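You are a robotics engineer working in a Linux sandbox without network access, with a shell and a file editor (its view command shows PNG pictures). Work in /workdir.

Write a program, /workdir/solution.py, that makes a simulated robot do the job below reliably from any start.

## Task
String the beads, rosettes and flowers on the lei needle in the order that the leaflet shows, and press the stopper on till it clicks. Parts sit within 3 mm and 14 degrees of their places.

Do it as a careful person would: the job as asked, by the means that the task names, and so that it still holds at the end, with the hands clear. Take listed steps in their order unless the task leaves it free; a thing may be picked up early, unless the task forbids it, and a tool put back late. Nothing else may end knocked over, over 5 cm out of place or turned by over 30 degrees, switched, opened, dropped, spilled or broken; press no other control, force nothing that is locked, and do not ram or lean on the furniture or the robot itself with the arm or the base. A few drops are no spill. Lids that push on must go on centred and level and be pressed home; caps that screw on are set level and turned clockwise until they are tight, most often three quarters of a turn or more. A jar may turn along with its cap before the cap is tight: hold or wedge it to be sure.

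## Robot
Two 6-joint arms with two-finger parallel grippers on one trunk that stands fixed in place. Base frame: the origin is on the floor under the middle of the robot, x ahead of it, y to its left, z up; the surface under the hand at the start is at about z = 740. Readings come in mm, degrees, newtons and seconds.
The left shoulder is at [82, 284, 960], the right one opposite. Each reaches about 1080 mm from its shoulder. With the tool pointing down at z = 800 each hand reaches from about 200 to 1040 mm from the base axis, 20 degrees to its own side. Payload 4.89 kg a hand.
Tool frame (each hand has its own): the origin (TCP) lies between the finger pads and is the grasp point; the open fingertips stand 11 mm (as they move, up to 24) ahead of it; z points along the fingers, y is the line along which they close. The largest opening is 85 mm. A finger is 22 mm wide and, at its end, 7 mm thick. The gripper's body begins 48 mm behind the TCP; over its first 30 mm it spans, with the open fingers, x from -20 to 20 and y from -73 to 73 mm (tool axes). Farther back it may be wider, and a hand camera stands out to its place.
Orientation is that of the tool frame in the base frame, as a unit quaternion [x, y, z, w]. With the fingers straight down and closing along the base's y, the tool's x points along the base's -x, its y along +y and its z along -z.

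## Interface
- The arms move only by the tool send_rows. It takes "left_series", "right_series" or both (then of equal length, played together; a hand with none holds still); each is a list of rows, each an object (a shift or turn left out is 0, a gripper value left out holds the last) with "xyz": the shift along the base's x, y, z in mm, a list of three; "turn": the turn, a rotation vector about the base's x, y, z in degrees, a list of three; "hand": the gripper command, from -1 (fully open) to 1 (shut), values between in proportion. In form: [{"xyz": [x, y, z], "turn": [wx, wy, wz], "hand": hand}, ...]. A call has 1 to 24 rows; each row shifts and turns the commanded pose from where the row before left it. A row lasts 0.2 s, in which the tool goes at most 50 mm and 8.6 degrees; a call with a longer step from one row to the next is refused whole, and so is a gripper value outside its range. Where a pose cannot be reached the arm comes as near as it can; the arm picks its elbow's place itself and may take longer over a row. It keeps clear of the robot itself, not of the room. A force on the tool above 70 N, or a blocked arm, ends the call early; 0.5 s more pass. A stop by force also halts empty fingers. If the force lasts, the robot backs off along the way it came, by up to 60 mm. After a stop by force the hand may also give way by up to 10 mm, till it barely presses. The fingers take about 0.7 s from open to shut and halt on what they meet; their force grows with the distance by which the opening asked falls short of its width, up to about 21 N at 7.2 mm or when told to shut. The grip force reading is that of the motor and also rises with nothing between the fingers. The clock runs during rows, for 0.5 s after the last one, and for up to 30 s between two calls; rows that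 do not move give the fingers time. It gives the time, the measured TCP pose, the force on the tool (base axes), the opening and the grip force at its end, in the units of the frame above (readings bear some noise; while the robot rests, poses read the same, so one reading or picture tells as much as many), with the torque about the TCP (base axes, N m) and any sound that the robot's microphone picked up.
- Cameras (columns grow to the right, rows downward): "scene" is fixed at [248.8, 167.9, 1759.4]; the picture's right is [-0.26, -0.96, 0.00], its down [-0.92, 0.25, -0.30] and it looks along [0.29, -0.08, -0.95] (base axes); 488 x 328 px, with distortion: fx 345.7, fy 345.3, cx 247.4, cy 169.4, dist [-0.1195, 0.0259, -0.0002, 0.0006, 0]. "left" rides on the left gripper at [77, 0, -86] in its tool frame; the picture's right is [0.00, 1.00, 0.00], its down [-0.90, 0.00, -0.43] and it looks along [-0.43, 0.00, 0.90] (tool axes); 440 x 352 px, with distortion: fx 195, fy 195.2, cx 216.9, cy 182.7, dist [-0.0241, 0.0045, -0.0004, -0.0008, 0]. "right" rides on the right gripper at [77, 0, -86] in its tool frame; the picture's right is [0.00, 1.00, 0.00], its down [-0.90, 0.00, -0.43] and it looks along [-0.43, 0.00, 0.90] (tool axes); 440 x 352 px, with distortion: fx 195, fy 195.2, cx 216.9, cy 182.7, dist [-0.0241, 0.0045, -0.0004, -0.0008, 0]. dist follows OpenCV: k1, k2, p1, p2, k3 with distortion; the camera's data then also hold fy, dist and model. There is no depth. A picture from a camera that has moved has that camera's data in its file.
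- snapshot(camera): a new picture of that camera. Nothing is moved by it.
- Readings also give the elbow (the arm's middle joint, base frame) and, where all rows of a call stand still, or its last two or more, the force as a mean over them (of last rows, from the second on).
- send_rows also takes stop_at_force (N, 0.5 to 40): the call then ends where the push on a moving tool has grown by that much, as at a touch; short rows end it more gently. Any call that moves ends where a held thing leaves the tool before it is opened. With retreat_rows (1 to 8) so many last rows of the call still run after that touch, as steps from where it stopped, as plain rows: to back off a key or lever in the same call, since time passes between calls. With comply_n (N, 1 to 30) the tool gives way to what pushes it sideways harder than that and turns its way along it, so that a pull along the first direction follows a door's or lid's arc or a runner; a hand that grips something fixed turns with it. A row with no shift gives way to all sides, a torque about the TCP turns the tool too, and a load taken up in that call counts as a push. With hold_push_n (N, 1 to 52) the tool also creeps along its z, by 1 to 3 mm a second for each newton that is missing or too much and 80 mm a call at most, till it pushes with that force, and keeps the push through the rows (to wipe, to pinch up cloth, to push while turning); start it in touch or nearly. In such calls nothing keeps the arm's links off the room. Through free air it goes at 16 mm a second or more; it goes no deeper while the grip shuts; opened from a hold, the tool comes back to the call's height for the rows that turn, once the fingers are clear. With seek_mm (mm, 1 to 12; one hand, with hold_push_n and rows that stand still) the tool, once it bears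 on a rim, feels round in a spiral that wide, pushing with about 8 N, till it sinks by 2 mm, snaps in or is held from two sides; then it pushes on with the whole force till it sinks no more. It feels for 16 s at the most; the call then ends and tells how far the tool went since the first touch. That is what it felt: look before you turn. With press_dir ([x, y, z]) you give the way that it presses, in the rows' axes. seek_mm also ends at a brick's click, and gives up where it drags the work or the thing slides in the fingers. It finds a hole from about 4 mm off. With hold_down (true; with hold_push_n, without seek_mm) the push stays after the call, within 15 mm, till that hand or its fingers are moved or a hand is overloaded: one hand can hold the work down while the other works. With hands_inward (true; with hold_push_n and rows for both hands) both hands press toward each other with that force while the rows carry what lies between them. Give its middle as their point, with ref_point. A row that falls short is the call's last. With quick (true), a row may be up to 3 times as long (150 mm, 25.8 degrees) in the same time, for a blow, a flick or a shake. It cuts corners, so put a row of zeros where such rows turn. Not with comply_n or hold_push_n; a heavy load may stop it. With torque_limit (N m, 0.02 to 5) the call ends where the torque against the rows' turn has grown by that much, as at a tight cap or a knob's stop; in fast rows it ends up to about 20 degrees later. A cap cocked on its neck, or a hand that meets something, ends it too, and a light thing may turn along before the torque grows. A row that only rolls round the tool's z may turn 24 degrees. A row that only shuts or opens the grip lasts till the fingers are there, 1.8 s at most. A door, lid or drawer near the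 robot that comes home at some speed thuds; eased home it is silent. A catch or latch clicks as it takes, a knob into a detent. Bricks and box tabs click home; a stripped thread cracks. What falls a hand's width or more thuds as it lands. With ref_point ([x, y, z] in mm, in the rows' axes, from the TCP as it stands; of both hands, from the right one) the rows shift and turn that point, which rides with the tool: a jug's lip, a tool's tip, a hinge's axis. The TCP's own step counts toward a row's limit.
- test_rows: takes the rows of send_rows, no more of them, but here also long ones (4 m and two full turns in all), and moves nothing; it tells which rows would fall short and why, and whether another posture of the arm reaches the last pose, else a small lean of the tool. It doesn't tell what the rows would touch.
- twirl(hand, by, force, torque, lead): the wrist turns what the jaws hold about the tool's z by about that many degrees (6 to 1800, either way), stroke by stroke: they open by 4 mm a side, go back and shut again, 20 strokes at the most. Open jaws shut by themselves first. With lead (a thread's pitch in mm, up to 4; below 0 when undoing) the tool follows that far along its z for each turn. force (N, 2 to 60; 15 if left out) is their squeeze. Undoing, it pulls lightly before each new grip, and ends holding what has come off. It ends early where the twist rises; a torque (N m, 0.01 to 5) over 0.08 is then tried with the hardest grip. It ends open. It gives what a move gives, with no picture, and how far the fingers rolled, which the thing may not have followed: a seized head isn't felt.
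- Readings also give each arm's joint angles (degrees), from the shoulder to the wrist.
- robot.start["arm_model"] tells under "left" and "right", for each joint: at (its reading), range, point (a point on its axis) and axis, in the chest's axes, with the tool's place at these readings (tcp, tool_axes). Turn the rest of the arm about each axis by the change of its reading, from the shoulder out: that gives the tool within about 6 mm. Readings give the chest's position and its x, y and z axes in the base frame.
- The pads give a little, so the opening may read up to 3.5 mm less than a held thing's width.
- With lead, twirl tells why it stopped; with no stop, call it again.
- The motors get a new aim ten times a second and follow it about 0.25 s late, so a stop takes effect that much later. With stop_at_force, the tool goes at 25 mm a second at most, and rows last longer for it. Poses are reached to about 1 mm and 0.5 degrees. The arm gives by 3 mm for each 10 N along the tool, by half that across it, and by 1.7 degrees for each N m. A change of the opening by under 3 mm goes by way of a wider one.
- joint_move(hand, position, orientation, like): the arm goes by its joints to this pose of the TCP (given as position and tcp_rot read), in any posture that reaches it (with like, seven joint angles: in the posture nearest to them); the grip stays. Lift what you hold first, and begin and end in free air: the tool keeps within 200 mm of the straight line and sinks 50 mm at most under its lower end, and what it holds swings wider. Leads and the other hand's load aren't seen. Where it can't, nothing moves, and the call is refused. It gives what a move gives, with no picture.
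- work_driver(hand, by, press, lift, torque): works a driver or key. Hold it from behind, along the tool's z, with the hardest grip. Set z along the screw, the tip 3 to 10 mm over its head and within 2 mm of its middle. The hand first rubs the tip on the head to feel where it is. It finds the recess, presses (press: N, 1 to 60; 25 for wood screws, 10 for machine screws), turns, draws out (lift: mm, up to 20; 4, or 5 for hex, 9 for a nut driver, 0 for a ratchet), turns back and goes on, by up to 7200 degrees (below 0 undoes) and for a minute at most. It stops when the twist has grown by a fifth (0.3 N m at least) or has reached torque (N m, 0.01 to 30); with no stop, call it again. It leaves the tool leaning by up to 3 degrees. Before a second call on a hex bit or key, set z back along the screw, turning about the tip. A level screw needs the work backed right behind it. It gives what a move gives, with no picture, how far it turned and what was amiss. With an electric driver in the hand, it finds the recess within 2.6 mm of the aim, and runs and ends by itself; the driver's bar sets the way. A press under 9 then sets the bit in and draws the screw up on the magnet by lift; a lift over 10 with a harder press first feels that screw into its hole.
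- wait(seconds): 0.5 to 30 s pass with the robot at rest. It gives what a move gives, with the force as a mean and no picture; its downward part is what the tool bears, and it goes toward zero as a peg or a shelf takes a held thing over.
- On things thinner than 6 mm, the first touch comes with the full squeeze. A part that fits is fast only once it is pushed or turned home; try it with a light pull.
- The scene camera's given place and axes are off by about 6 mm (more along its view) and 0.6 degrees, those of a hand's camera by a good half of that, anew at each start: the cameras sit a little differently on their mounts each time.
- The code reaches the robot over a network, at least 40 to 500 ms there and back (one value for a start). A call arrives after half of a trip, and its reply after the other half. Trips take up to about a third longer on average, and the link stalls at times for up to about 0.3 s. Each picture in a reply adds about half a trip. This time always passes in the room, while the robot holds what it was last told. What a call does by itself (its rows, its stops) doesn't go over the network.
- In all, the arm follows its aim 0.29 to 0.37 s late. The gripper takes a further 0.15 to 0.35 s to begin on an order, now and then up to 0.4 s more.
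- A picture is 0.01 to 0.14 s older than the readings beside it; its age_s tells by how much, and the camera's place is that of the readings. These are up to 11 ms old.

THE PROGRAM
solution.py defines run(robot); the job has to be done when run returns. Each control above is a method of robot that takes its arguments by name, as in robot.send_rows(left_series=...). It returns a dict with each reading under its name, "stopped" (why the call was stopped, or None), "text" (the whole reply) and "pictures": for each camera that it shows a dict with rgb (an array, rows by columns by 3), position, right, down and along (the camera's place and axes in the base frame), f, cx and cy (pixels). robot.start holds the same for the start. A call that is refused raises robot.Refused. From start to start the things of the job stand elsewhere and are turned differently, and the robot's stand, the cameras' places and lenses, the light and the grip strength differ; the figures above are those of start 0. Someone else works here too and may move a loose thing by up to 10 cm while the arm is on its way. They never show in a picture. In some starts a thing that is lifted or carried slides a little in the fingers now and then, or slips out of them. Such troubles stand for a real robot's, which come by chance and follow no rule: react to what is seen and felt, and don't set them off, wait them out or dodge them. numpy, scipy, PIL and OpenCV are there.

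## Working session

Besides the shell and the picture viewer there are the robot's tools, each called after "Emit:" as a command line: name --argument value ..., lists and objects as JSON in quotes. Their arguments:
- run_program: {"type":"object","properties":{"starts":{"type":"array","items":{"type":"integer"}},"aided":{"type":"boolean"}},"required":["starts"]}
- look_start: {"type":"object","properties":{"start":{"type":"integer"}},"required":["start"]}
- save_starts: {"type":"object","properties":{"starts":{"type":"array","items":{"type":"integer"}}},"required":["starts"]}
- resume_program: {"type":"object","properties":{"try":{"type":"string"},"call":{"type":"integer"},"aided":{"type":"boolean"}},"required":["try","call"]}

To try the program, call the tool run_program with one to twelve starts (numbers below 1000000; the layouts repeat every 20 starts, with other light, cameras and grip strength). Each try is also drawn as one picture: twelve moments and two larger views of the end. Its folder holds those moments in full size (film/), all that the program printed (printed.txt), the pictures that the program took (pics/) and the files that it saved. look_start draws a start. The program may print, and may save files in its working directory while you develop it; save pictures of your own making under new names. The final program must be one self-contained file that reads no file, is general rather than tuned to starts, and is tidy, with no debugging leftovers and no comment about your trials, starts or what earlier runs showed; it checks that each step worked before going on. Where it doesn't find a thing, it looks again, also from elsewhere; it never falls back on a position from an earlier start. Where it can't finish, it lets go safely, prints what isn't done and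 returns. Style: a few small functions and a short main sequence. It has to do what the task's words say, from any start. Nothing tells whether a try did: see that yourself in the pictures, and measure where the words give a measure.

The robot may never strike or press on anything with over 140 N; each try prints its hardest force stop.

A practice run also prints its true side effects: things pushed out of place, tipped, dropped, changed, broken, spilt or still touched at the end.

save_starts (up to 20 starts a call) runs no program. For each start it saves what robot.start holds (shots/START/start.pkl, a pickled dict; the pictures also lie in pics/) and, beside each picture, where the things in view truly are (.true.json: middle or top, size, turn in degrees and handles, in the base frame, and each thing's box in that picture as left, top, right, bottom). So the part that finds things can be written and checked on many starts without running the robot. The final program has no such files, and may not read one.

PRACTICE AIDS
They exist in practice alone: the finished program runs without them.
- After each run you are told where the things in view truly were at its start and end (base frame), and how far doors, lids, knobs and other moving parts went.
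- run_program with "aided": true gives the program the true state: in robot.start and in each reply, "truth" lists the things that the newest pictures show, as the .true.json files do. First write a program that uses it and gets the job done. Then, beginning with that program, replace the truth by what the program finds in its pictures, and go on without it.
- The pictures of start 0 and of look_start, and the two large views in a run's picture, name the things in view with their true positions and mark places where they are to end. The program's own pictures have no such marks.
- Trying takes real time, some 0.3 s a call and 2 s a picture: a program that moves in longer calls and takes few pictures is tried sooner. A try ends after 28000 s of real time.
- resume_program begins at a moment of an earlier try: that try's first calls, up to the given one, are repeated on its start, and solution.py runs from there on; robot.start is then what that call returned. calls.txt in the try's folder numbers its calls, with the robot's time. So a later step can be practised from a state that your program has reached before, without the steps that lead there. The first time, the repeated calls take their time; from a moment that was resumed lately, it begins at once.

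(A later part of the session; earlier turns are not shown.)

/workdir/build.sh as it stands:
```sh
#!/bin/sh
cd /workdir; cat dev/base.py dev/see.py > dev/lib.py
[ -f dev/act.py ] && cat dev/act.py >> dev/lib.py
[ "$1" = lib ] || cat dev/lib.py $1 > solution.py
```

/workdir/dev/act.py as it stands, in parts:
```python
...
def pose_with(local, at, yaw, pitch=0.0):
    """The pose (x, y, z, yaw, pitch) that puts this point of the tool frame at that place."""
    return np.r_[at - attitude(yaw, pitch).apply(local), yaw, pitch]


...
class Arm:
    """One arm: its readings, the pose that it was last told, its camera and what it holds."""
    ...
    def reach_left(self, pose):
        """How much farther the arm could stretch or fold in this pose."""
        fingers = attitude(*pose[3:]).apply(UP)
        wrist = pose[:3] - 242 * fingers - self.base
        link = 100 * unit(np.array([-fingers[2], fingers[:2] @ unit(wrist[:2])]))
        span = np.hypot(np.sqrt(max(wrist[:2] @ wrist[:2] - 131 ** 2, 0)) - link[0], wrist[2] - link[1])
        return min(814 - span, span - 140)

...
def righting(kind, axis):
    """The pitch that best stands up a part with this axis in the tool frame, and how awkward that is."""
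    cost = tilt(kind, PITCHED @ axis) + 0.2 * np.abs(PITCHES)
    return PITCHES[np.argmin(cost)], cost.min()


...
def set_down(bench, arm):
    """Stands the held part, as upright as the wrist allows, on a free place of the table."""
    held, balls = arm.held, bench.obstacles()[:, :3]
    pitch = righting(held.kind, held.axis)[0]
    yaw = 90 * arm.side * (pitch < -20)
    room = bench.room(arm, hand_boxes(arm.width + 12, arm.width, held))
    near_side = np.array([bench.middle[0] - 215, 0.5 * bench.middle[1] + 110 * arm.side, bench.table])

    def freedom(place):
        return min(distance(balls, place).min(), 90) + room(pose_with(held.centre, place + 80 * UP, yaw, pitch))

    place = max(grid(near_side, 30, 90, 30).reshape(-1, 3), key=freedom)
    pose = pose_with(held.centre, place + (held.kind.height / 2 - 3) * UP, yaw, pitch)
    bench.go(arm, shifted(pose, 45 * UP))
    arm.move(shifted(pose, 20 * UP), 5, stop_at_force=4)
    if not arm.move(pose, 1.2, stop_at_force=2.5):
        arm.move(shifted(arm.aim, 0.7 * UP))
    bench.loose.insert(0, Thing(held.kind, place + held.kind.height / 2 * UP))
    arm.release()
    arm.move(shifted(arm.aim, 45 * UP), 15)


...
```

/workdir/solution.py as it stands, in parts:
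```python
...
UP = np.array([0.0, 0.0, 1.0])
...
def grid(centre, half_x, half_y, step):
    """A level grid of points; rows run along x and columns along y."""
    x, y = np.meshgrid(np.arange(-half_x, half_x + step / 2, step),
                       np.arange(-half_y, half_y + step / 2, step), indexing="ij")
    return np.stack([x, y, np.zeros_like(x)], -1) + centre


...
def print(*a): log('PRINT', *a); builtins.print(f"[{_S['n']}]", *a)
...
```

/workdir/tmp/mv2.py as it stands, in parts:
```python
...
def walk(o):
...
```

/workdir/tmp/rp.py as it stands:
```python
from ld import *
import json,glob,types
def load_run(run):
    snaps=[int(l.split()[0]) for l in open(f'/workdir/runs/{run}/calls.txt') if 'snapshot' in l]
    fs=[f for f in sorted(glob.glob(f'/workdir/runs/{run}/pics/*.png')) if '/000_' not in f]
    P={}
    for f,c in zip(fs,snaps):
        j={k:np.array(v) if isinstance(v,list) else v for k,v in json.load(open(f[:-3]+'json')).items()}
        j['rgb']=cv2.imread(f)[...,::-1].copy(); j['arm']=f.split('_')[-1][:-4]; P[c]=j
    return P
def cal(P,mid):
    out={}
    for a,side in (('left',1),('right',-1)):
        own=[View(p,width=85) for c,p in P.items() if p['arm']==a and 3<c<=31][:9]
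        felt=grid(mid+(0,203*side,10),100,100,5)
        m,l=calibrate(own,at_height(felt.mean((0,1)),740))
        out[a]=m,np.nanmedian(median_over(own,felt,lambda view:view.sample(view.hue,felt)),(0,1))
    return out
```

```bash
cd /workdir; cp dev/act.py tmp/act_v7.py; cp dev/see.py tmp/see_v7.py; cp dev/base.py tmp/base_v7.py; tail -3 tmp/insp_new2.txt; awk '/^\[ (7[0-9][0-9]|8[0-9][0-9]|9[0-9][0-9]) /' runs/024_start52/log.txt | grep -v '> both' | grep -E 'PRINT|INJECT|=inspect|=held|=choose|STOP|heard|set_down|=pick' | cut -c1-260
```

```text
019_start38 716 purple  3 tilt 90 90 err [-0.06 -0.53  0.41] dy 0 med 0.54 gain 0.31 
rosette 87 mean [ 0.32 -0.11  0.36 -0.04  1.84  0.01] sd [0.85 0.52 0.39 0.29 0.1  0.02] min [-1.96 -1.25 -0.46 -0.72  1.51 -0.  ] max [1.48 0.83 1.36 0.59 2.08 0.1 ]
flower 73 mean [-0.44  0.08  1.09 -0.08  0.78  0.01] sd [0.54 0.53 0.39 0.72 0.07 0.  ] min [-1.52 -1.06 -0.35 -1.74  0.67  0.  ] max [0.87 1.22 1.9  2.31 0.96 0.03]
[ 704 1174.7]   =held_as_seen <glass bead [ 0.11  0.   19.51] ax[-0.01  0.   -1.  ] yaw165 s0.0>
[ 718 1196.2]  =inspect pics[211, 212, 213] <stopper [ 782.91 -317.17  760.28] ax[0. 0. 1.] yaw0 s[0.49 0.55 0.51]> TRUE err[-1.09 -0.17  0.28] yaw78.0 tilt0 gain 0.01
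[ 718 1196.2]   =choose_grip [[ 782.91 -317.17  779.7     0.      0.  ],16.2]
[ 726 1208.2]  =held <stopper [-0.41  0.   19.52] ax[-0.    0.01 -1.  ] yaw-180 s0.0>
[ 727 1210.8]       > r 9  [ 698.  -103.6  934.9] F [-0.6  0.2 -0.4] w 35.4 0.0  heard: thud
[ 728 1212.5]    INJECT drop stopper [ 697.9 -103.6  935. ]
[ 730 1215.2] PRINT Trying again: the stopper has slipped out of the fingers.
[ 755 1252.3]  =inspect pics[226, 227, 228] <stopper [ 725.38 -168.75  760.5 ] ax[0. 0. 1.] yaw0 s[0.51 0.58 0.55]> TRUE err[-0.62  0.25  0.5 ] yaw62.0 tilt0 gain 0.001
[ 755 1252.3]   =choose_grip [[ 725.38 -168.75  779.93   45.      0.  ],16.2]
[ 763 1265.4]  =held <stopper [-0.57  0.   18.5 ] ax[-0. -0. -1.] yaw-135 s0.0>
[ 764 1267.6]       > r 7  [690.9 -85.5 940.3] F [ 0.   0.  -0.7] w 0.0 17.8 STOP stopped in row 7 (right hand): the held thing left the tool;
[ 765 1269.1] PRINT Trying again: the stopper has slipped out of the fingers.
[ 796 1321.1]  =inspect pics[241, 242, 243, 244, 245, 246] <stopper [ 729.   -119.61  757.86] ax[ 0.99  0.15 -0.05] yaw-83 s[0.58 0.62 0.48 0.56 0.57 0.69]> TRUE err[-1.    0.39 -0.14] yaw-82.0 tilt90 gain 0.278
[ 796 1321.1]   =choose_grip [[ 735.27 -118.78  776.47    7.5   -10.  ],16.2]
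[ 804 1334.7]  =held <stopper [ 2.74  0.   19.18] ax[-0.99  0.02 -0.11] yaw-94 s0.0>
[ 804 1334.7]  set_down  right
[ 808 1347.0]      > r 18 {'stop_at_force': 2.5} [ 409.7 -189.6  769.3] F [1.  0.6 0.2] w 15.5 21.6 STOP stopped in row 15 (right hand): the force on the tool change
[ 823 1365.0]  =inspect pics[248, 249, 250, 251, 252, 253] <stopper [ 423.48 -189.63  748.14] ax[ 1.   -0.08 -0.05] yaw85 s[0.58 0.56 0.55 0.57 0.55 0.5 ]> TRUE err[-0.52  0.37  0.14] yaw-94.0 tilt90 gain 0.278
[ 823 1365.0]   =choose_grip [[ 426.85 -189.63  767.28    0.    -10.  ],16.2]
[ 830 1377.1]  =held <stopper [ 0.08  0.   19.34] ax[-0.99 -0.09 -0.12] yaw94 s0.0>
[ 830 1377.1]  set_down  right
[ 833 1384.4]      > r 18 {'stop_at_force': 2.5} [ 409.2 -190.9  768.4] F [0.  0.1 0.1] w 15.2 22.0 STOP stopped in row 14 (right hand): the force on the tool change
[ 848 1401.8]  =inspect pics[255, 256, 257, 258, 259, 260] <stopper [ 425.66 -190.79  747.97] ax[ 0.99 -0.16 -0.05] yaw-102 s[0.59 0.55 0.55 0.58 0.55 0.5 ]> TRUE err[-1.34  0.21 -0.03] yaw-99.0 tilt90 gain 0.298
[ 848 1401.8]   =choose_grip [[ 429.91 -195.03  767.39  135.      0.  ],16.2]
[ 857 1418.9]  =held <stopper [-5.97  0.   20.63] ax[ 0.81 -0.59  0.05] yaw57 s0.0>
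[ 857 1418.9]  set_down  right
[ 858 1421.5]      > r 24  [ 426.7 -207.5  808.9] F [0.  0.8 0.3] w 0.1 17.2 STOP stopped in row 10 (right hand): the held thing left the tool
[ 859 1423.2] PRINT Trying again: the stopper has slipped out of the fingers.
[ 890 1464.4]  =inspect pics[273, 274, 275, 276, 277, 278] <stopper [ 414.73 -168.95  748.02] ax[0.09 1.   0.04] yaw-22 s[0.62 0.55 0.55 0.54 0.55 0.54]> TRUE err[-0.27  0.05  0.02] yaw176.0 tilt90 gain 0.301
[ 890 1464.4]   =choose_grip [[ 415.55 -162.67  766.63  -97.5    10.  ],16.2]
[ 898 1477.2]  =held <stopper [-3.09  0.   18.8 ] ax[ 0.98 -0.04 -0.21] yaw151 s0.0>
[ 898 1477.2]  set_down  right
[ 901 1485.3]      > r 18 {'stop_at_force': 2.5} [ 417.8 -235.3  764.1] F [-0.3 -0.6  0.7] w 15.5 21.7 STOP stopped in row 14 (right hand): the force on the tool change
[ 910 1496.6]  =inspect pics[280, 281, 282] <stopper [ 416.99 -223.67  750.05] ax[0. 0. 1.] yaw0 s[0.59 0.56 0.56]> TRUE err[-1.01  0.33  0.05] yaw160.0 tilt0 gain 0.007
[ 910 1496.6]   =choose_grip [[ 416.99 -223.67  769.48    0.      0.  ],16.2]
[ 919 1509.9]  =held <stopper [-0.31  0.   19.35] ax[-0. -0. -1.] yaw-180 s0.0>
[ 925 1517.0]   =held_as_seen <stopper [-0.31  0.   19.35] ax[-0. -0. -1.] yaw-180 s0.0>
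[ 929 1527.9]     > r 18 {'stop_at_force': 20} [659.7 -37.7 913.9] F [-1.9 -1.4 11.1] w 15.8 22.0  heard: snap
```

View /workdir/runs/024_start52/film.png

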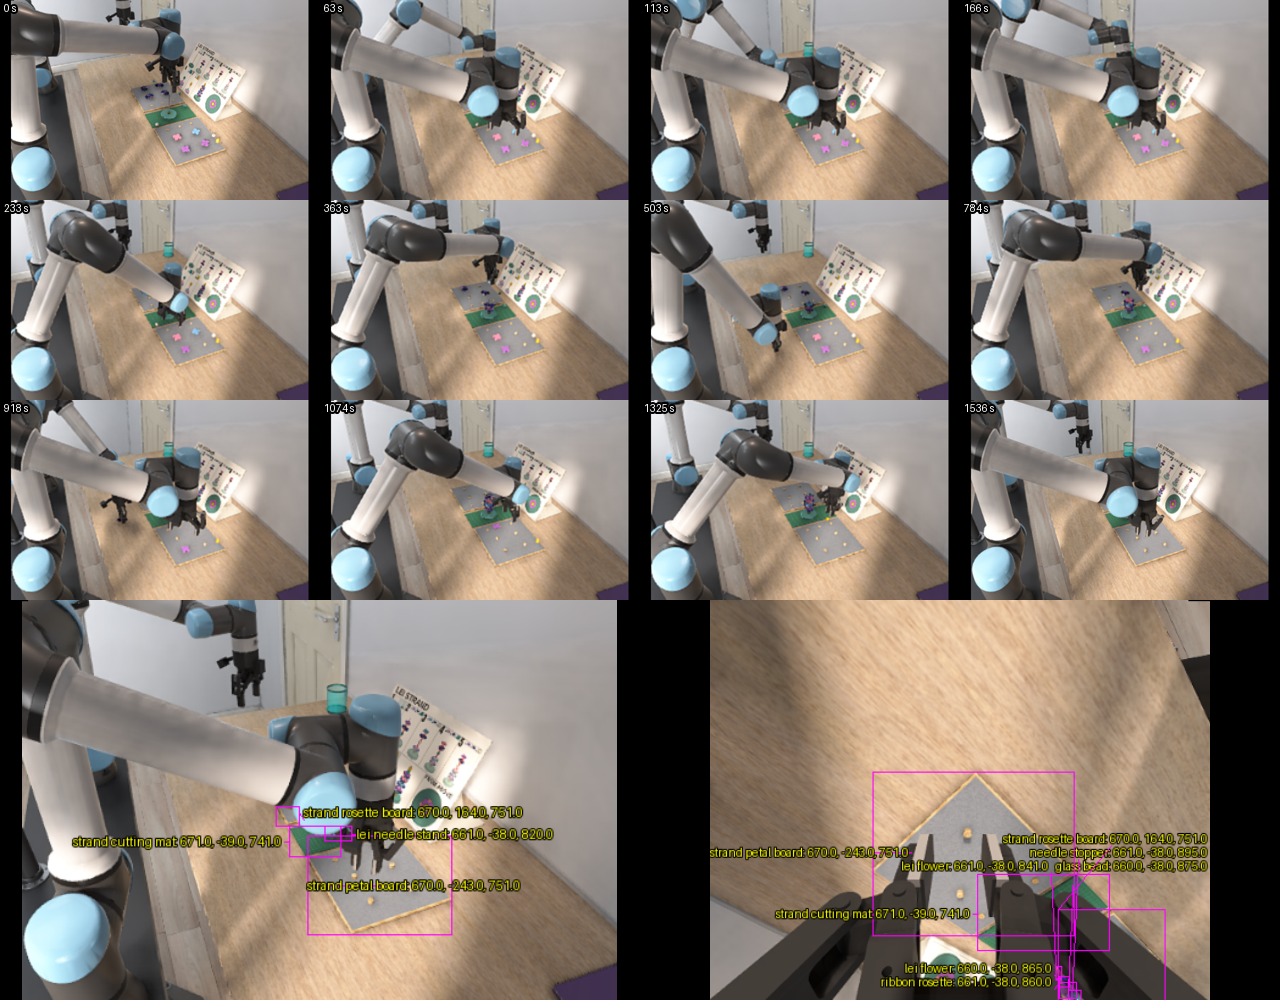

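```bash
cd /workdir; f(){ awk -v a=$2 -v b=$3 '{n=substr($0,2,4)+0; if(n>=a&&n<=b)print}' runs/024_start$1/log.txt | grep -v '> both' | grep -E 'PRINT|INJECT|=inspect|=held |=choose|STOP|heard|set_down|inspect|=stock' | cut -c1-${4:-250}; echo; }; f 48 255 365; f 37 447 500; f 35 123 215; f 35 582 680
```

```text
[ 255  428.9]  inspect  left <glass bead [834.  314.5 751.9] ax[0. 0. 1.] yaw0 s0.14>
[ 267  446.4]  =inspect pics[87, 88, 89, 90, 91, 92] <glass bead [834.5  317.49 746.88] ax[-0.85 -0.3  -0.44] yaw172 s[0.57 0.54 0.52 0.65 0.44 0.66]> TRUE err[-0.5  -0.51 -1.12] yaw57.0 tilt123 gain 0.246
[ 267  446.4]   =choose_grip [[834.91 317.49 766.51   0.   -10.  ],17.2]
[ 272  457.4]      > l 6 {'stop_at_force': 4} [837.5 317.7 778.9] F [-0.7  0.2 -0.2] w 29.4 0.0 STOP stopped in row 3 (left hand): the force on the tool changed 
[ 272  457.4] PRINT Trying again: the fingers met something beside the glass bead.
[ 289  472.1] =stock 739.9 <glass bead [834.  316.5 751.9] ax[0. 0. 1.] yaw0 s0.14> <glass bead [578.  132.5 751.9] ax[0. 0. 1.] yaw0 s0.06> <rosette [622.  298.5 760.9] ax[0. 0. 1.] yaw0 s0.06> <rosette [722.  394.5 760.9] ax[0. 0. 1.] yaw0 s0.05> <
[ 292  497.4]  inspect  left <glass bead [834.  316.5 751.9] ax[0. 0. 1.] yaw0 s0.14>
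[ 304  512.9]  =inspect pics[105, 106, 107, 108, 109, 110] <glass bead [834.07 317.38 747.33] ax[-0.84 -0.29 -0.46] yaw-125 s[0.52 0.62 0.52 0.53 0.43 0.45]> TRUE err[-0.93 -0.62 -0.67] yaw57.0 tilt123 gain 0.205
[ 304  512.9]   =choose_grip [[831.53 317.38 767.47   0.   -10.  ],17.2]
[ 312  531.6]  =held <glass bead [-6.37  0.   19.87] ax[ 0.75 -0.29  0.6 ] yaw-45 s0.0>
[ 312  531.6]  set_down  left
[ 315  540.9]      > l 18 {'stop_at_force': 2.5} [410.8  76.6 766.4] F [-0.6  0.5  1.2] w 17.8 41.1 STOP stopped in row 13 (left hand): the force on the tool changed
[ 318  544.9]  inspect  left <glass bead [425.    76.25 746.9 ] ax[0. 0. 1.] yaw0 s0.0>
[ 330  558.5] PRINT Trying again: the glass bead is not where it was.
[ 346  573.2] =stock 739.9 <glass bead [396.   78.5 751.9] ax[0. 0. 1.] yaw0 s0.16> <glass bead [572.  134.5 751.9] ax[0. 0. 1.] yaw0 s0.08> <rosette [622.  296.5 760.9] ax[0. 0. 1.] yaw0 s0.07> <rosette [722.  392.5 760.9] ax[0. 0. 1.] yaw0 s0.05> <
[ 349  599.4]  inspect  left <glass bead [396.   78.5 751.9] ax[0. 0. 1.] yaw0 s0.16>
[ 355  605.7]  =inspect pics[129, 130, 131] <glass bead [394.15  76.29 746.55] ax[0. 0. 1.] yaw0 s[0.77 0.73 0.72]> TRUE err[-0.85 -0.71 -0.45] yaw154.0 tilt0 gain 0.015
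[ 355  605.7]   =choose_grip [[394.15  76.29 765.95   0.     0.  ],17.2]
[ 363  617.6]  =held <glass bead [ 0.15  0.   19.55] ax[ 0.  0. -1.] yaw180 s0.0>

[ 447  857.3] PRINT Trying again: the blue flower lay 17 degrees off its place.
[ 450  862.9]  inspect  left <glass bead [667.   28.5 751.9] ax[0. 0. 1.] yaw0 s0.1>
[ 462  881.9] PRINT Trying again: the glass bead is not where it was.
[ 478  900.9] =stock 739.9 <glass bead [623.   42.5 751.9] ax[0. 0. 1.] yaw0 s0.09> <glass bead [597.  118.5 751.9] ax[0. 0. 1.] yaw0 s0.06> <rosette [625.  198.5 760.9] ax[0. 0. 1.] yaw0 s0.06> <rosette [625.  292.5 760.9] ax[0. 0. 1.] yaw0 s0.06> <
[ 481  921.6]  inspect  left <glass bead [623.   42.5 751.9] ax[0. 0. 1.] yaw0 s0.09>
[ 487  929.9]  =inspect pics[160, 161, 162] <glass bead [623.52  40.48 748.76] ax[0. 0. 1.] yaw0 s[0.63 0.67 0.57]> TRUE err[ 0.52  0.48 -1.24] yaw-11.0 tilt0 gain 0.01
[ 487  929.9]   =choose_grip [[623.52  40.48 768.15  -7.5    0.  ],17.2]
[ 495  943.0]  =held <glass bead [-1.17  0.   19.05] ax[-0. -0. -1.] yaw172 s0.0>

[ 123  224.2] PRINT Trying again: the rosette has slipped out of the fingers.
[ 139  239.2] =stock 740.15 <rosette [641.96  16.13 749.15] ax[0. 0. 1.] yaw0 s0.12> <rosette [771.96 240.13 761.15] ax[0. 0. 1.] yaw0 s0.07> <rosette [773.96 150.13 761.15] ax[0. 0. 1.] yaw0 s0.06> <rosette [671.96 148.13 761.15] ax[0. 0. 1.] yaw0 s
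[ 143  270.3]  inspect  left <rosette [641.96  16.13 749.15] ax[0. 0. 1.] yaw0 s0.12>
[ 155  296.5]  =inspect pics[60, 61, 62, 63, 64, 65] <rosette [643.47  15.38 749.56] ax[-0.01 -0.14  0.99] yaw-49 s[1.66 1.87 2.05 1.95 1.87 2.07]> TRUE err[ 0.47  0.38 -0.44] yaw-49.0 tilt9 gain 0.335
[ 155  296.5]   =choose_grip [[649.64   8.35 768.1  -48.73 -10.  ],41.2]
[ 165  329.9] PRINT Trying again: the rosette does not come away cleanly.
[ 182  347.0] =stock 740.15 <rosette [635.96  14.13 749.15] ax[0. 0. 1.] yaw0 s0.1> <rosette [669.96 150.13 761.15] ax[0. 0. 1.] yaw0 s0.06> <rosette [771.96 154.13 761.15] ax[0. 0. 1.] yaw0 s0.06> <rosette [769.96 246.13 761.15] ax[0. 0. 1.] yaw0 s0
[ 186  377.9]  inspect  left <rosette [635.96  14.13 749.15] ax[0. 0. 1.] yaw0 s0.1>
[ 192  388.4]  =inspect pics[78, 79, 80] <rosette [639.11  12.58 746.05] ax[0. 0. 1.] yaw-52 s[1.9  1.73 2.18]> TRUE err[1.11 0.58 0.05] yaw-52.0 tilt0 gain 0.036
[ 192  388.4]   =choose_grip [[642.78   7.84 764.93 -52.2    0.  ],41.2]
[ 201  414.5]  =held <rosette [ 6.81  0.   19.27] ax[ 0.  0. -1.] yaw180 s0.0>

[ 582 1111.0] PRINT Trying again: the pink flower has slipped out of the fingers.
[ 598 1127.0] =stock 740.15 <pink flower [737.96 -91.87 761.15] ax[0. 0. 1.] yaw0 s0.2> <pearl bead [ 631.96 -163.87  752.15] ax[0. 0. 1.] yaw0 s0.16> <rosette [773.96 242.13 761.15] ax[0. 0. 1.] yaw0 s0.06> <purple flower [ 769.96 -309.87  761.15] a
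[ 601 1147.9]  inspect  right <pink flower [737.96 -91.87 761.15] ax[0. 0. 1.] yaw0 s0.2>
[ 613 1171.5]  =inspect pics[195, 196, 197, 198, 199, 200] <pink flower [740.36 -86.28 753.47] ax[ 0.15 -0.4   0.9 ] yaw-120 s[0.88 0.82 0.82 0.63 0.88 0.83]> TRUE err[-0.64  0.72  0.47] yaw60.0 tilt27 gain 0.266
[ 613 1171.5]   =choose_grip [[742.72 -94.79 772.42 105.49  25.  ],32.6]
[ 622 1190.9] PRINT Trying again: the pink flower does not come away cleanly.
[ 639 1207.6] =stock 740.15 <pink flower [737.96 -91.87 761.15] ax[0. 0. 1.] yaw0 s0.18> <pearl bead [ 633.96 -163.87  752.15] ax[0. 0. 1.] yaw0 s0.15> <rosette [769.96 246.13 761.15] ax[0. 0. 1.] yaw0 s0.06> <purple flower [ 767.96 -309.87  761.15] 
[ 642 1227.5]  inspect  right <pink flower [737.96 -91.87 761.15] ax[0. 0. 1.] yaw0 s0.18>
[ 654 1251.4]  =inspect pics[213, 214, 215, 216, 217, 218] <pink flower [742.95 -85.55 753.78] ax[ 0.11 -0.43  0.9 ] yaw147 s[0.88 0.82 0.81 0.65 0.87 0.84]> TRUE err[-1.05  0.45  0.78] yaw50.0 tilt28 gain 0.284
[ 654 1251.4]   =choose_grip [[745.55 -98.24 769.22 -78.41 -40.  ],32.6]
[ 664 1274.8]  =held <pink flower [-0.08  0.   20.29] ax[ 0.24  0.03 -0.97] yaw-42 s0.0>
[ 664 1274.8]  set_down  right
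[ 667 1284.8]      > r 18 {'stop_at_force': 2.5} [ 441.  -221.3  765.5] F [-0.2 -0.6 -0.1] w 32.9 40.6 STOP stopped in row 14 (right hand): the force on the tool change
[ 670 1289.4]  inspect  right <pink flower [ 436.96 -222.93  742.65] ax[0. 0. 1.] yaw0 s0.0>
[ 676 1297.3]  =inspect pics[220, 221, 222] <pink flower [ 436.79 -221.52  743.58] ax[0. 0. 1.] yaw-136 s[0.94 0.88 0.9 ]> TRUE err[-1.21  0.48  1.58] yaw135.0 tilt0 gain 0.003
[ 676 1297.3]   =choose_grip [[ 436.79 -221.52  764.24   -0.61    0.  ],32.6]
```

```bash
cd /workdir; python - <<'E'
s=open('dev/act.py').read()
old='''    pitch = righting(held.kind, held.axis)[0]
    yaw = 90 * arm.side * (pitch < -20)
'''
new='''    pitch, awkward = righting(held.kind, held.axis)
    yaw = 90 * arm.side * (pitch < -20 or awkward > 30)  # what cannot be stood up at least comes to lie another way
'''
assert old in s
open('dev/act.py','w').write(s.replace(old,new))
E
./build.sh; awk 'length>120' solution.py; python -m pyflakes solution.py 2>&1 | head; python - <<'E'
import ast,re,collections
src=open('/workdir/solution.py').read(); t=ast.parse(src)
names=[n.name for n in ast.walk(t) if isinstance(n,(ast.FunctionDef,ast.ClassDef))]+[x.id for n in t.body if isinstance(n,ast.Assign) for tt in n.targets for x in ast.walk(tt) if isinstance(x,ast.Name)]
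for n in names:
    if len(re.findall(r'\b'+n+r'\b',src))<2: print('unused',n)
print(sorted(((n.end_lineno-n.lineno+1,n.name) for n in ast.walk(t) if isinstance(n,ast.FunctionDef)),reverse=True)[:10], len(names))
E
cat > tmp/sd.py <<'E'
from rp import *
import types
class R: start={'left_position':[500,300,1000],'left_tcp_rot':[0,1,0,0],'right_position':[500,-300,1000],'right_tcp_rot':[0,1,0,0]}
for side in ('left','right'):
    a=Arm(R,side)
    for mx,my in ((570,110),(570,-40),(770,110),(770,-40)):
        out=[]
        for pitch in (30,0,-60):
            for yaw in (0,90*a.side):
                near=np.array([mx-215,0.5*my+110*a.side,740]); G=grid(near,30,90,30).reshape(-1,3)
                r=[a.reach_left(pose_with((0,0,19),p+10*UP,yaw,pitch)) for p in G]; out.append(f"p{pitch} y{yaw}: {min(r):.0f}..{max(r):.0f}")
        print(side,mx,my,*out,sep=' | ')
E
cd tmp; python sd.py
```

```text
python3.13: No module named pyflakes
[(29, 'calibrate'), (24, 'viewpoints'), (22, 'grip_options'), (21, 'silhouette'), (21, 'pick'), (21, 'go'), (20, 'track_texture'), (20, 'straighten'), (20, 'set_down'), (18, 'set_on_needle')] 148
left | 570 | 110 | p30 y0: -64..138 | p30 y90: 148..334 | p0 y0: 50..219 | p0 y90: 50..219 | p-60 y0: 233..335 | p-60 y90: 7..128
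left | 570 | -40 | p30 y0: 6..207 | p30 y90: 211..331 | p0 y0: 98..278 | p0 y90: 98..278 | p-60 y0: 192..337 | p-60 y90: 18..176
left | 770 | 110 | p30 y0: 122..276 | p30 y90: 209..335 | p0 y0: 239..335 | p0 y90: 239..335 | p-60 y0: 52..167 | p-60 y90: 214..304
left | 770 | -40 | p30 y0: 161..329 | p30 y90: 155..326 | p0 y0: 252..336 | p0 y90: 252..336 | p-60 y0: 19..146 | p-60 y90: 217..337
right | 570 | 110 | p30 y0: 40..240 | p30 y-90: 241..336 | p0 y0: 124..307 | p0 y-90: 124..307 | p-60 y0: 171..322 | p-60 y-90: 38..200
right | 570 | -40 | p30 y0: -32..170 | p30 y-90: 177..335 | p0 y0: 71..246 | p0 y-90: 71..246 | p-60 y0: 215..332 | p-60 y-90: 7..150
right | 770 | 110 | p30 y0: 182..334 | p30 y-90: 128..302 | p0 y0: 230..335 | p0 y-90: 230..335 | p-60 y0: 2..135 | p-60 y-90: 224..335
right | 770 | -40 | p30 y0: 139..300 | p30 y-90: 184..332 | p0 y0: 252..337 | p0 y-90: 252..337 | p-60 y0: 37..158 | p-60 y-90: 214..318
```

```bash
cd /workdir; ./build.sh; cp solution.py tmp/final_v7.py; cp dev/act.py tmp/act_v7.py; tail -5 solution.py; du -sh runs; df -h . | tail -1
```

```text
    try:
        if bench.stand:
            persist(3, lambda attempt: clear_hands(bench))
    except (Trouble, robot.Refused) as trouble:
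        print(f"The hands are not parked: {trouble}.")
6.6G	runs
/dev/vda        252G  9.1G   73G  12% /
```

Emit:
run_program --starts '[40,44,45,46,49,50,51,53,57,58]'

```text
start 40: the program ran to its end; ended at 848 s after 560 calls; force stops 0; side effects: none; picture: runs/025_start40/film.png
truly, at the start (base frame, mm): glass bead middle [755.0, 250.0, 747.0], turned -38.0 degrees; ribbon rosette middle [670.0, 198.0, 762.0], turned -73.0 degrees; lei flower middle [570.0, -261.0, 761.0], turned -56.0 degrees; pearl bead middle [513.0, -122.0, 757.0], turned 63.0 degrees; ribbon rosette middle [670.0, 290.0, 762.0], turned -22.0 degrees; lei flower middle [670.0, -176.0, 761.0], turned -5.0 degrees; glass bead middle [500.0, 267.0, 757.0], turned -78.0 degrees; ribbon rosette middle [570.0, 198.0, 762.0], turned 29.0 degrees; lei flower middle [570.0, -176.0, 761.0], turned 46.0 degrees; pearl bead middle [470.0, 118.0, 747.0], turned -109.0 degrees; ribbon rosette middle [570.0, 290.0, 762.0], turned 80.0 degrees; lei flower middle [670.0, -261.0, 761.0], turned 97.0 degrees; glass bead middle [670.0, 358.0, 748.0], turned 173.0 degrees; needle stopper middle [737.0, -276.0, 760.0], turned -40.0 degrees; strand petal board middle [620.0, -193.0, 751.0], turned -90.0 degrees; strand rosette board middle [620.0, 213.0, 751.0], turned -90.0 degrees
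truly, at the end (base frame, mm): ribbon rosette middle [609.0, 7.0, 860.0], turned 45.0 degrees; lei flower middle [609.0, 7.0, 791.0], turned 0.0 degrees; pearl bead middle [609.0, 8.0, 850.0], turned 73.0 degrees; ribbon rosette middle [609.0, 7.0, 835.0], turned 0.0 degrees; lei flower middle [609.0, 7.0, 816.0], turned -45.0 degrees; glass bead middle [610.0, 6.0, 875.0], turned -67.0 degrees; ribbon rosette middle [609.0, 7.0, 786.0], turned -90.0 degrees; lei flower middle [609.0, 7.0, 841.0], turned 90.0 degrees; ribbon rosette middle [609.0, 7.0, 810.0], turned -45.0 degrees; lei flower middle [609.0, 7.0, 865.0], turned 136.0 degrees; needle stopper middle [609.0, 7.0, 895.0], turned -36.0 degrees; strand rosette board middle [619.0, 213.0, 751.0], turned -90.0 degrees; strand petal board middle [620.0, -193.0, 751.0], turned -90.0 degrees

start 44: the program ran to its end; ended at 1051 s after 604 calls; force stops 0; side effects: none; picture: runs/025_start44/film.png
truly, at the start (base frame, mm): glass bead middle [757.0, 127.0, 748.0], turned 100.0 degrees; ribbon rosette middle [670.0, 199.0, 762.0], turned -73.0 degrees; lei flower middle [570.0, -261.0, 761.0], turned -56.0 degrees; pearl bead middle [485.0, -303.0, 747.0], turned 143.0 degrees; ribbon rosette middle [670.0, 291.0, 762.0], turned -22.0 degrees; lei flower middle [670.0, -176.0, 762.0], turned -5.0 degrees; glass bead middle [614.0, 388.0, 747.0], turned -170.0 degrees; ribbon rosette middle [570.0, 199.0, 762.0], turned 29.0 degrees; lei flower middle [570.0, -176.0, 761.0], turned 46.0 degrees; pearl bead middle [711.0, -57.0, 749.0], turned 154.0 degrees; ribbon rosette middle [570.0, 291.0, 762.0], turned 80.0 degrees; lei flower middle [670.0, -261.0, 761.0], turned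 97.0 degrees; glass bead middle [755.0, 275.0, 747.0], turned 145.0 degrees; needle stopper middle [464.0, -17.0, 750.0], turned -70.0 degrees; strand petal board middle [620.0, -193.0, 751.0], turned -90.0 degrees; lei needle stand middle [610.0, 10.0, 820.0], turned -90.0 degrees
truly, at the end (base frame, mm): ribbon rosette middle [610.0, 9.0, 835.0], turned 7.0 degrees; lei flower middle [610.0, 9.0, 791.0], turned -90.0 degrees; pearl bead middle [610.0, 8.0, 850.0], turned 149.0 degrees; ribbon rosette middle [610.0, 8.0, 860.0], turned 45.0 degrees; lei flower middle [610.0, 9.0, 816.0], turned -45.0 degrees; ribbon rosette middle [610.0, 9.0, 786.0], turned -90.0 degrees; lei flower middle [610.0, 9.0, 841.0], turned 89.0 degrees; ribbon rosette middle [610.0, 9.0, 810.0], turned -45.0 degrees; lei flower middle [609.0, 9.0, 865.0], turned 135.0 degrees; glass bead middle [609.0, 9.0, 875.0], turned 144.0 degrees; needle stopper middle [610.0, 9.0, 895.0], turned -64.0 degrees; strand rosette board middle [619.0, 213.0, 751.0], turned -90.0 degrees; strand petal board middle [620.0, -193.0, 751.0], turned -90.0 degrees
Trying again: the purple flower has slipped out of the fingers.

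start 45: the program ran to its end; ended at 825 s after 531 calls; force stops 0; side effects: none; picture: runs/025_start45/film.png
truly, at the start (base frame, mm): glass bead middle [436.0, 260.0, 749.0], turned -122.0 degrees; ribbon rosette middle [620.0, 248.0, 762.0], turned -73.0 degrees; lei flower middle [520.0, -210.0, 761.0], turned -56.0 degrees; pearl bead middle [645.0, 9.0, 750.0], turned 59.0 degrees; ribbon rosette middle [620.0, 341.0, 762.0], turned -22.0 degrees; lei flower middle [620.0, -125.0, 761.0], turned -5.0 degrees; glass bead middle [610.0, 440.0, 747.0], turned 10.0 degrees; ribbon rosette middle [520.0, 249.0, 762.0], turned 29.0 degrees; lei flower middle [520.0, -125.0, 761.0], turned 46.0 degrees; pearl bead middle [411.0, 165.0, 747.0], turned 128.0 degrees; ribbon rosette middle [520.0, 341.0, 762.0], turned 80.0 degrees; lei flower middle [620.0, -210.0, 761.0], turned 97.0 degrees; glass bead middle [488.0, 102.0, 750.0], turned -92.0 degrees; needle stopper middle [539.0, -23.0, 760.0], turned -80.0 degrees; strand petal board middle [570.0, -143.0, 751.0], turned -90.0 degrees; lei needle stand middle [560.0, 60.0, 820.0], turned -90.0 degrees
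truly, at the end (base frame, mm): ribbon rosette middle [560.0, 59.0, 860.0], turned 45.0 degrees; lei flower middle [561.0, 60.0, 791.0], turned 0.0 degrees; ribbon rosette middle [560.0, 59.0, 835.0], turned -1.0 degrees; lei flower middle [560.0, 60.0, 816.0], turned -45.0 degrees; ribbon rosette middle [561.0, 60.0, 786.0], turned -90.0 degrees; lei flower middle [560.0, 60.0, 841.0], turned 89.0 degrees; ribbon rosette middle [561.0, 60.0, 810.0], turned -45.0 degrees; lei flower middle [560.0, 60.0, 865.0], turned 136.0 degrees; glass bead middle [560.0, 59.0, 875.0], turned -78.0 degrees; needle stopper middle [560.0, 60.0, 895.0], turned -133.0 degrees; strand rosette board middle [569.0, 263.0, 751.0], turned -90.0 degrees; strand petal board middle [570.0, -143.0, 751.0], turned -90.0 degrees; lei needle stand middle [560.0, 60.0, 820.0], turned -90.0 degrees; strand cutting mat middle [570.0, 60.0, 741.0], turned -90.0 degrees
Trying again: the pearl bead has moved.

start 46: the program ran to its end; ended at 823 s after 486 calls; force stops 0; side effects: none; picture: runs/025_start46/film.png
truly, at the start (base frame, mm): glass bead middle [562.0, 47.0, 747.0], turned 34.0 degrees; ribbon rosette middle [770.0, 148.0, 762.0], turned -73.0 degrees; lei flower middle [670.0, -310.0, 761.0], turned -56.0 degrees; pearl bead middle [816.0, -162.0, 757.0], turned 126.0 degrees; ribbon rosette middle [770.0, 240.0, 762.0], turned -22.0 degrees; lei flower middle [770.0, -225.0, 761.0], turned -5.0 degrees; glass bead middle [804.0, 64.0, 757.0], turned -171.0 degrees; ribbon rosette middle [670.0, 148.0, 762.0], turned 29.0 degrees; lei flower middle [670.0, -225.0, 761.0], turned 46.0 degrees; pearl bead middle [562.0, -159.0, 747.0], turned 54.0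 degrees; ribbon rosette middle [670.0, 240.0, 762.0], turned 80.0 degrees; lei flower middle [770.0, -310.0, 761.0], turned 97.0 degrees; glass bead middle [587.0, -45.0, 747.0], turned -76.0 degrees; needle stopper middle [829.0, -78.0, 753.0], turned 166.0 degrees; strand rosette board middle [720.0, 163.0, 751.0], turned -90.0 degrees; strand petal board middle [720.0, -243.0, 751.0], turned -90.0 degrees
truly, at the end (base frame, mm): ribbon rosette middle [709.0, -40.0, 860.0], turned 44.0 degrees; lei flower middle [709.0, -41.0, 865.0], turned -48.0 degrees; ribbon rosette middle [710.0, -40.0, 835.0], turned 0.0 degrees; lei flower middle [709.0, -40.0, 816.0], turned -44.0 degrees; glass bead middle [709.0, -40.0, 875.0], turned -178.0 degrees; ribbon rosette middle [709.0, -40.0, 811.0], turned -46.0 degrees; lei flower middle [709.0, -40.0, 841.0], turned 90.0 degrees; pearl bead middle [710.0, -40.0, 850.0], turned 61.0 degrees; ribbon rosette middle [709.0, -40.0, 786.0], turned -91.0 degrees; lei flower middle [709.0, -40.0, 791.0], turned 179.0 degrees; needle stopper middle [710.0, -40.0, 895.0], turned 157.0 degrees; strand petal board middle [720.0, -243.0, 751.0], turned -90.0 degrees; strand rosette board middle [720.0, 163.0, 751.0], turned -90.0 degrees; lei needle stand middle [710.0, -40.0, 820.0], turned -90.0 degrees; strand cutting mat middle [720.0, -40.0, 741.0], turned -90.0 degrees

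start 49: the program ran to its end; ended at 787 s after 501 calls; force stops 0; side effects: none; picture: runs/025_start49/film.png
truly, at the start (base frame, mm): glass bead middle [506.0, -191.0, 747.0], turned 10.0 degrees; ribbon rosette middle [720.0, 98.0, 762.0], turned -73.0 degrees; lei flower middle [620.0, -361.0, 761.0], turned -56.0 degrees; pearl bead middle [676.0, -448.0, 747.0], turned -111.0 degrees; ribbon rosette middle [720.0, 190.0, 762.0], turned -22.0 degrees; lei flower middle [720.0, -276.0, 761.0], turned -5.0 degrees; glass bead middle [507.0, 40.0, 747.0], turned 38.0 degrees; ribbon rosette middle [620.0, 99.0, 762.0], turned 29.0 degrees; lei flower middle [620.0, -276.0, 761.0], turned 46.0 degrees; pearl bead middle [533.0, -267.0, 747.0], turned 125.0 degrees; ribbon rosette middle [620.0, 191.0, 762.0], turned 80.0 degrees; lei flower middle [720.0, -361.0, 761.0], turned 97.0 degrees; glass bead middle [741.0, -93.0, 750.0], turned -105.0 degrees; needle stopper middle [575.0, -157.0, 752.0], turned -160.0 degrees; strand petal board middle [670.0, -293.0, 751.0], turned -90.0 degrees; strand rosette board middle [670.0, 113.0, 751.0], turned -90.0 degrees
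truly, at the end (base frame, mm): ribbon rosette middle [660.0, -91.0, 860.0], turned 46.0 degrees; lei flower middle [661.0, -90.0, 791.0], turned -1.0 degrees; ribbon rosette middle [660.0, -91.0, 810.0], turned -45.0 degrees; lei flower middle [661.0, -90.0, 816.0], turned -45.0 degrees; ribbon rosette middle [661.0, -91.0, 835.0], turned 0.0 degrees; lei flower middle [660.0, -91.0, 841.0], turned 90.0 degrees; pearl bead middle [661.0, -90.0, 850.0], turned 129.0 degrees; ribbon rosette middle [661.0, -90.0, 786.0], turned -91.0 degrees; lei flower middle [661.0, -90.0, 865.0], turned 136.0 degrees; glass bead middle [660.0, -91.0, 875.0], turned 114.0 degrees; needle stopper middle [660.0, -91.0, 895.0], turned 110.0 degrees; strand petal board middle [670.0, -293.0, 751.0], turned -90.0 degrees; strand rosette board middle [670.0, 113.0, 751.0], turned -90.0 degrees; lei needle stand middle [660.0, -91.0, 820.0], turned -90.0 degrees; strand cutting mat middle [670.0, -90.0, 741.0], turned -90.0 degrees

start 50: the program ran to its end; ended at 823 s after 518 calls; force stops 0; side effects: none; picture: runs/025_start50/film.png
truly, at the start (base frame, mm): glass bead middle [469.0, 135.0, 747.0], turned 92.0 degrees; ribbon rosette middle [670.0, 148.0, 762.0], turned -73.0 degrees; lei flower middle [570.0, -310.0, 761.0], turned -56.0 degrees; pearl bead middle [636.0, -116.0, 757.0], turned 121.0 degrees; ribbon rosette middle [670.0, 240.0, 762.0], turned -22.0 degrees; lei flower middle [670.0, -225.0, 761.0], turned -5.0 degrees; glass bead middle [653.0, 309.0, 747.0], turned -71.0 degrees; ribbon rosette middle [570.0, 149.0, 762.0], turned 29.0 degrees; lei flower middle [570.0, -225.0, 761.0], turned 46.0 degrees; pearl bead middle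 [482.0, -4.0, 747.0], turned 44.0 degrees; ribbon rosette middle [570.0, 241.0, 762.0], turned 80.0 degrees; lei flower middle [670.0, -310.0, 761.0], turned 97.0 degrees; glass bead middle [518.0, 308.0, 747.0], turned 54.0 degrees; needle stopper middle [477.0, -345.0, 750.0], turned -144.0 degrees; strand petal board middle [620.0, -243.0, 751.0], turned -90.0 degrees; lei needle stand middle [610.0, -40.0, 820.0], turned -90.0 degrees
truly, at the end (base frame, mm): glass bead middle [609.0, -39.0, 825.0], turned 74.0 degrees; ribbon rosette middle [609.0, -38.0, 860.0], turned 46.0 degrees; lei flower middle [609.0, -39.0, 791.0], turned 2.0 degrees; pearl bead middle [609.0, -38.0, 850.0], turned 57.0 degrees; ribbon rosette middle [609.0, -39.0, 835.0], turned -5.0 degrees; lei flower middle [609.0, -39.0, 816.0], turned -43.0 degrees; glass bead middle [609.0, -39.0, 776.0], turned 29.0 degrees; ribbon rosette middle [609.0, -39.0, 810.0], turned -43.0 degrees; lei flower middle [609.0, -39.0, 841.0], turned 85.0 degrees; ribbon rosette middle [609.0, -39.0, 786.0], turned -88.0 degrees; lei flower middle [608.0, -39.0, 865.0], turned 136.0 degrees; glass bead middle [609.0, -39.0, 875.0], turned 143.0 degrees; needle stopper middle [609.0, -39.0, 895.0], turned -122.0 degrees; strand petal board middle [620.0, -244.0, 751.0], turned -90.0 degrees; strand rosette board middle [620.0, 164.0, 751.0], turned -90.0 degrees; lei needle stand middle [609.0, -39.0, 820.0], turned -90.0 degrees
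Trying again: the stopper has moved.

start 51: the program ran to its end; ended at 965 s after 570 calls; force stops 0; side effects: none; picture: runs/025_start51/film.png
truly, at the start (base frame, mm): glass bead middle [845.0, 77.0, 749.0], turned 120.0 degrees; ribbon rosette middle [770.0, 199.0, 762.0], turned -73.0 degrees; lei flower middle [670.0, -260.0, 761.0], turned -56.0 degrees; pearl bead middle [753.0, -359.0, 747.0], turned 52.0 degrees; ribbon rosette middle [770.0, 291.0, 762.0], turned -22.0 degrees; lei flower middle [770.0, -175.0, 761.0], turned -5.0 degrees; glass bead middle [798.0, 68.0, 750.0], turned 164.0 degrees; ribbon rosette middle [670.0, 199.0, 762.0], turned 29.0 degrees; lei flower middle [670.0, -175.0, 761.0], turned 46.0 degrees; pearl bead middle [819.0, 12.0, 750.0], turned 126.0 degrees; ribbon rosette middle [670.0, 291.0, 762.0], turned 80.0 degrees; lei flower middle [770.0, -260.0, 761.0], turned 97.0 degrees; glass bead middle [559.0, 77.0, 747.0], turned 103.0 degrees; needle stopper middle [561.0, -43.0, 750.0], turned 36.0 degrees; strand petal board middle [720.0, -193.0, 751.0], turned -90.0 degrees; strand rosette board middle [720.0, 213.0, 751.0], turned -90.0 degrees
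truly, at the end (base frame, mm): glass bead middle [709.0, 11.0, 825.0], turned -72.0 degrees; ribbon rosette middle [710.0, 12.0, 810.0], turned -45.0 degrees; lei flower middle [710.0, 12.0, 791.0], turned -1.0 degrees; pearl bead middle [709.0, 12.0, 850.0], turned 59.0 degrees; ribbon rosette middle [710.0, 11.0, 860.0], turned 45.0 degrees; lei flower middle [710.0, 11.0, 816.0], turned -45.0 degrees; glass bead middle [710.0, 12.0, 875.0], turned -122.0 degrees; ribbon rosette middle [710.0, 11.0, 835.0], turned 0.0 degrees; lei flower middle [710.0, 12.0, 841.0], turned 90.0 degrees; pearl bead middle [710.0, 12.0, 801.0], turned 157.0 degrees; ribbon rosette middle [710.0, 12.0, 786.0], turned -91.0 degrees; lei flower middle [710.0, 11.0, 865.0], turned 134.0 degrees; needle stopper middle [710.0, 11.0, 895.0], turned 40.0 degrees; strand rosette board middle [720.0, 213.0, 751.0], turned -90.0 degrees; strand petal board middle [720.0, -193.0, 751.0], turned -90.0 degrees
Trying again: the glass bead has moved.
Trying again: the glass bead has moved.

start 53: the program ran to its end; ended at 1050 s after 617 calls; force stops 0; side effects: none; picture: runs/025_start53/film.png
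truly, at the start (base frame, mm): glass bead middle [868.0, 43.0, 757.0], turned 178.0 degrees; ribbon rosette middle [820.0, 148.0, 762.0], turned -73.0 degrees; lei flower middle [720.0, -311.0, 761.0], turned -56.0 degrees; pearl bead middle [883.0, -41.0, 750.0], turned 121.0 degrees; ribbon rosette middle [820.0, 240.0, 762.0], turned -22.0 degrees; lei flower middle [820.0, -226.0, 761.0], turned -5.0 degrees; glass bead middle [871.0, 317.0, 747.0], turned -71.0 degrees; ribbon rosette middle [720.0, 148.0, 762.0], turned 29.0 degrees; lei flower middle [720.0, -226.0, 761.0], turned 46.0 degrees; pearl bead middle [688.0, -405.0, 747.0], turned 33.0 degrees; ribbon rosette middle [720.0, 240.0, 762.0], turned 80.0 degrees; lei flower middle [820.0, -311.0, 761.0], turned 97.0 degrees; glass bead middle [624.0, 238.0, 747.0], turned -123.0 degrees; needle stopper middle [652.0, -313.0, 760.0], turned 70.0 degrees; strand rosette board middle [770.0, 163.0, 751.0], turned -90.0 degrees; strand petal board middle [770.0, -243.0, 751.0], turned -90.0 degrees
truly, at the end (base frame, mm): glass bead middle [759.0, -43.0, 875.0], turned 172.0 degrees; ribbon rosette middle [760.0, -43.0, 860.0], turned 44.0 degrees; lei flower middle [759.0, -43.0, 791.0], turned 0.0 degrees; pearl bead middle [759.0, -43.0, 801.0], turned 164.0 degrees; ribbon rosette middle [759.0, -43.0, 835.0], turned 1.0 degrees; lei flower middle [759.0, -42.0, 816.0], turned -45.0 degrees; glass bead middle [759.0, -43.0, 825.0], turned -66.0 degrees; ribbon rosette middle [759.0, -42.0, 810.0], turned -45.0 degrees; lei flower middle [759.0, -43.0, 841.0], turned 97.0 degrees; pearl bead middle [760.0, -43.0, 850.0], turned 31.0 degrees; ribbon rosette middle [759.0, -43.0, 786.0], turned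 -90.0 degrees; lei flower middle [759.0, -42.0, 865.0], turned 135.0 degrees; needle stopper middle [759.0, -43.0, 895.0], turned 75.0 degrees; strand petal board middle [770.0, -244.0, 751.0], turned -90.0 degrees; strand rosette board middle [770.0, 163.0, 751.0], turned -90.0 degrees; lei needle stand middle [759.0, -43.0, 820.0], turned -90.0 degrees
Trying again: the stopper does not show on the needle.
Trying again: no stopper is in sight.
Trying again: no stopper is in sight.
Trying again: no stopper is in sight.
Trying again: no stopper is in sight.
Trying again: no stopper is in sight.
Trying again: no stopper is in sight.
Not done: no stopper is in sight; 13 of 14 parts are on the needle.

start 57: the program ran to its end; ended at 779 s after 489 calls; force stops 0; side effects: none; picture: runs/025_start57/film.png
truly, at the start (base frame, mm): glass bead middle [422.0, 244.0, 747.0], turned 119.0 degrees; ribbon rosette middle [620.0, 198.0, 762.0], turned -73.0 degrees; lei flower middle [520.0, -261.0, 761.0], turned -56.0 degrees; pearl bead middle [690.0, -303.0, 757.0], turned -85.0 degrees; ribbon rosette middle [620.0, 290.0, 762.0], turned -22.0 degrees; lei flower middle [620.0, -176.0, 761.0], turned -5.0 degrees; glass bead middle [565.0, 372.0, 747.0], turned 88.0 degrees; ribbon rosette middle [520.0, 199.0, 762.0], turned 29.0 degrees; lei flower middle [520.0, -176.0, 761.0], turned 46.0 degrees; pearl bead middle [659.0, -31.0, 750.0], turned -86.0 degrees; ribbon rosette middle [520.0, 291.0, 762.0], turned 80.0 degrees; lei flower middle [620.0, -261.0, 761.0], turned 97.0 degrees; glass bead middle [664.0, 27.0, 750.0], turned -1.0 degrees; needle stopper middle [670.0, -214.0, 760.0], turned 58.0 degrees; strand petal board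 middle [570.0, -193.0, 751.0], turned -90.0 degrees; strand rosette board middle [570.0, 213.0, 751.0], turned -90.0 degrees
truly, at the end (base frame, mm): ribbon rosette middle [562.0, 10.0, 860.0], turned 45.0 degrees; lei flower middle [562.0, 11.0, 791.0], turned 2.0 degrees; pearl bead middle [562.0, 10.0, 850.0], turned -81.0 degrees; ribbon rosette middle [562.0, 11.0, 835.0], turned 0.0 degrees; lei flower middle [561.0, 11.0, 816.0], turned -46.0 degrees; ribbon rosette middle [561.0, 11.0, 810.0], turned -46.0 degrees; lei flower middle [562.0, 11.0, 841.0], turned 90.0 degrees; ribbon rosette middle [562.0, 11.0, 786.0], turned -88.0 degrees; lei flower middle [562.0, 10.0, 865.0], turned 135.0 degrees; glass bead middle [561.0, 11.0, 875.0], turned 36.0 degrees; needle stopper middle [561.0, 11.0, 895.0], turned 64.0 degrees; strand rosette board middle [571.0, 214.0, 751.0], turned -90.0 degrees; strand petal board middle [570.0, -193.0, 751.0], turned -90.0 degrees

start 58: the program ran to its end; ended at 791 s after 464 calls; force stops 0; side effects: none; picture: runs/025_start58/film.png
truly, at the start (base frame, mm): glass bead middle [647.0, 27.0, 748.0], turned -68.0 degrees; ribbon rosette middle [770.0, 149.0, 762.0], turned -73.0 degrees; lei flower middle [670.0, -310.0, 761.0], turned -56.0 degrees; pearl bead middle [839.0, -328.0, 757.0], turned -127.0 degrees; ribbon rosette middle [770.0, 241.0, 762.0], turned -22.0 degrees; lei flower middle [770.0, -225.0, 761.0], turned -5.0 degrees; glass bead middle [837.0, 112.0, 757.0], turned -172.0 degrees; ribbon rosette middle [670.0, 149.0, 762.0], turned 29.0 degrees; lei flower middle [670.0, -225.0, 761.0], turned 46.0 degrees; pearl bead middle [567.0, -226.0, 747.0],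 turned 133.0 degrees; ribbon rosette middle [670.0, 241.0, 762.0], turned 80.0 degrees; lei flower middle [770.0, -310.0, 761.0], turned 97.0 degrees; glass bead middle [786.0, -55.0, 750.0], turned 36.0 degrees; needle stopper middle [601.0, -320.0, 760.0], turned 162.0 degrees; strand petal board middle [720.0, -243.0, 751.0], turned -90.0 degrees; strand rosette board middle [720.0, 163.0, 751.0], turned -90.0 degrees
truly, at the end (base frame, mm): ribbon rosette middle [710.0, -41.0, 835.0], turned 0.0 degrees; lei flower middle [710.0, -40.0, 791.0], turned 2.0 degrees; ribbon rosette middle [710.0, -41.0, 860.0], turned 45.0 degrees; lei flower middle [711.0, -40.0, 816.0], turned -44.0 degrees; glass bead middle [710.0, -41.0, 875.0], turned -174.0 degrees; ribbon rosette middle [710.0, -40.0, 786.0], turned -90.0 degrees; lei flower middle [711.0, -41.0, 841.0], turned 90.0 degrees; ribbon rosette middle [710.0, -40.0, 810.0], turned -44.0 degrees; lei flower middle [710.0, -40.0, 865.0], turned 135.0 degrees; needle stopper middle [710.0, -40.0, 895.0], turned 165.0 degrees; strand petal board middle [720.0, -243.0, 751.0], turned -90.0 degrees; strand rosette board middle [720.0, 163.0, 751.0], turned -90.0 degrees; lei needle stand middle [710.0, -40.0, 820.0], turned -90.0 degrees
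```

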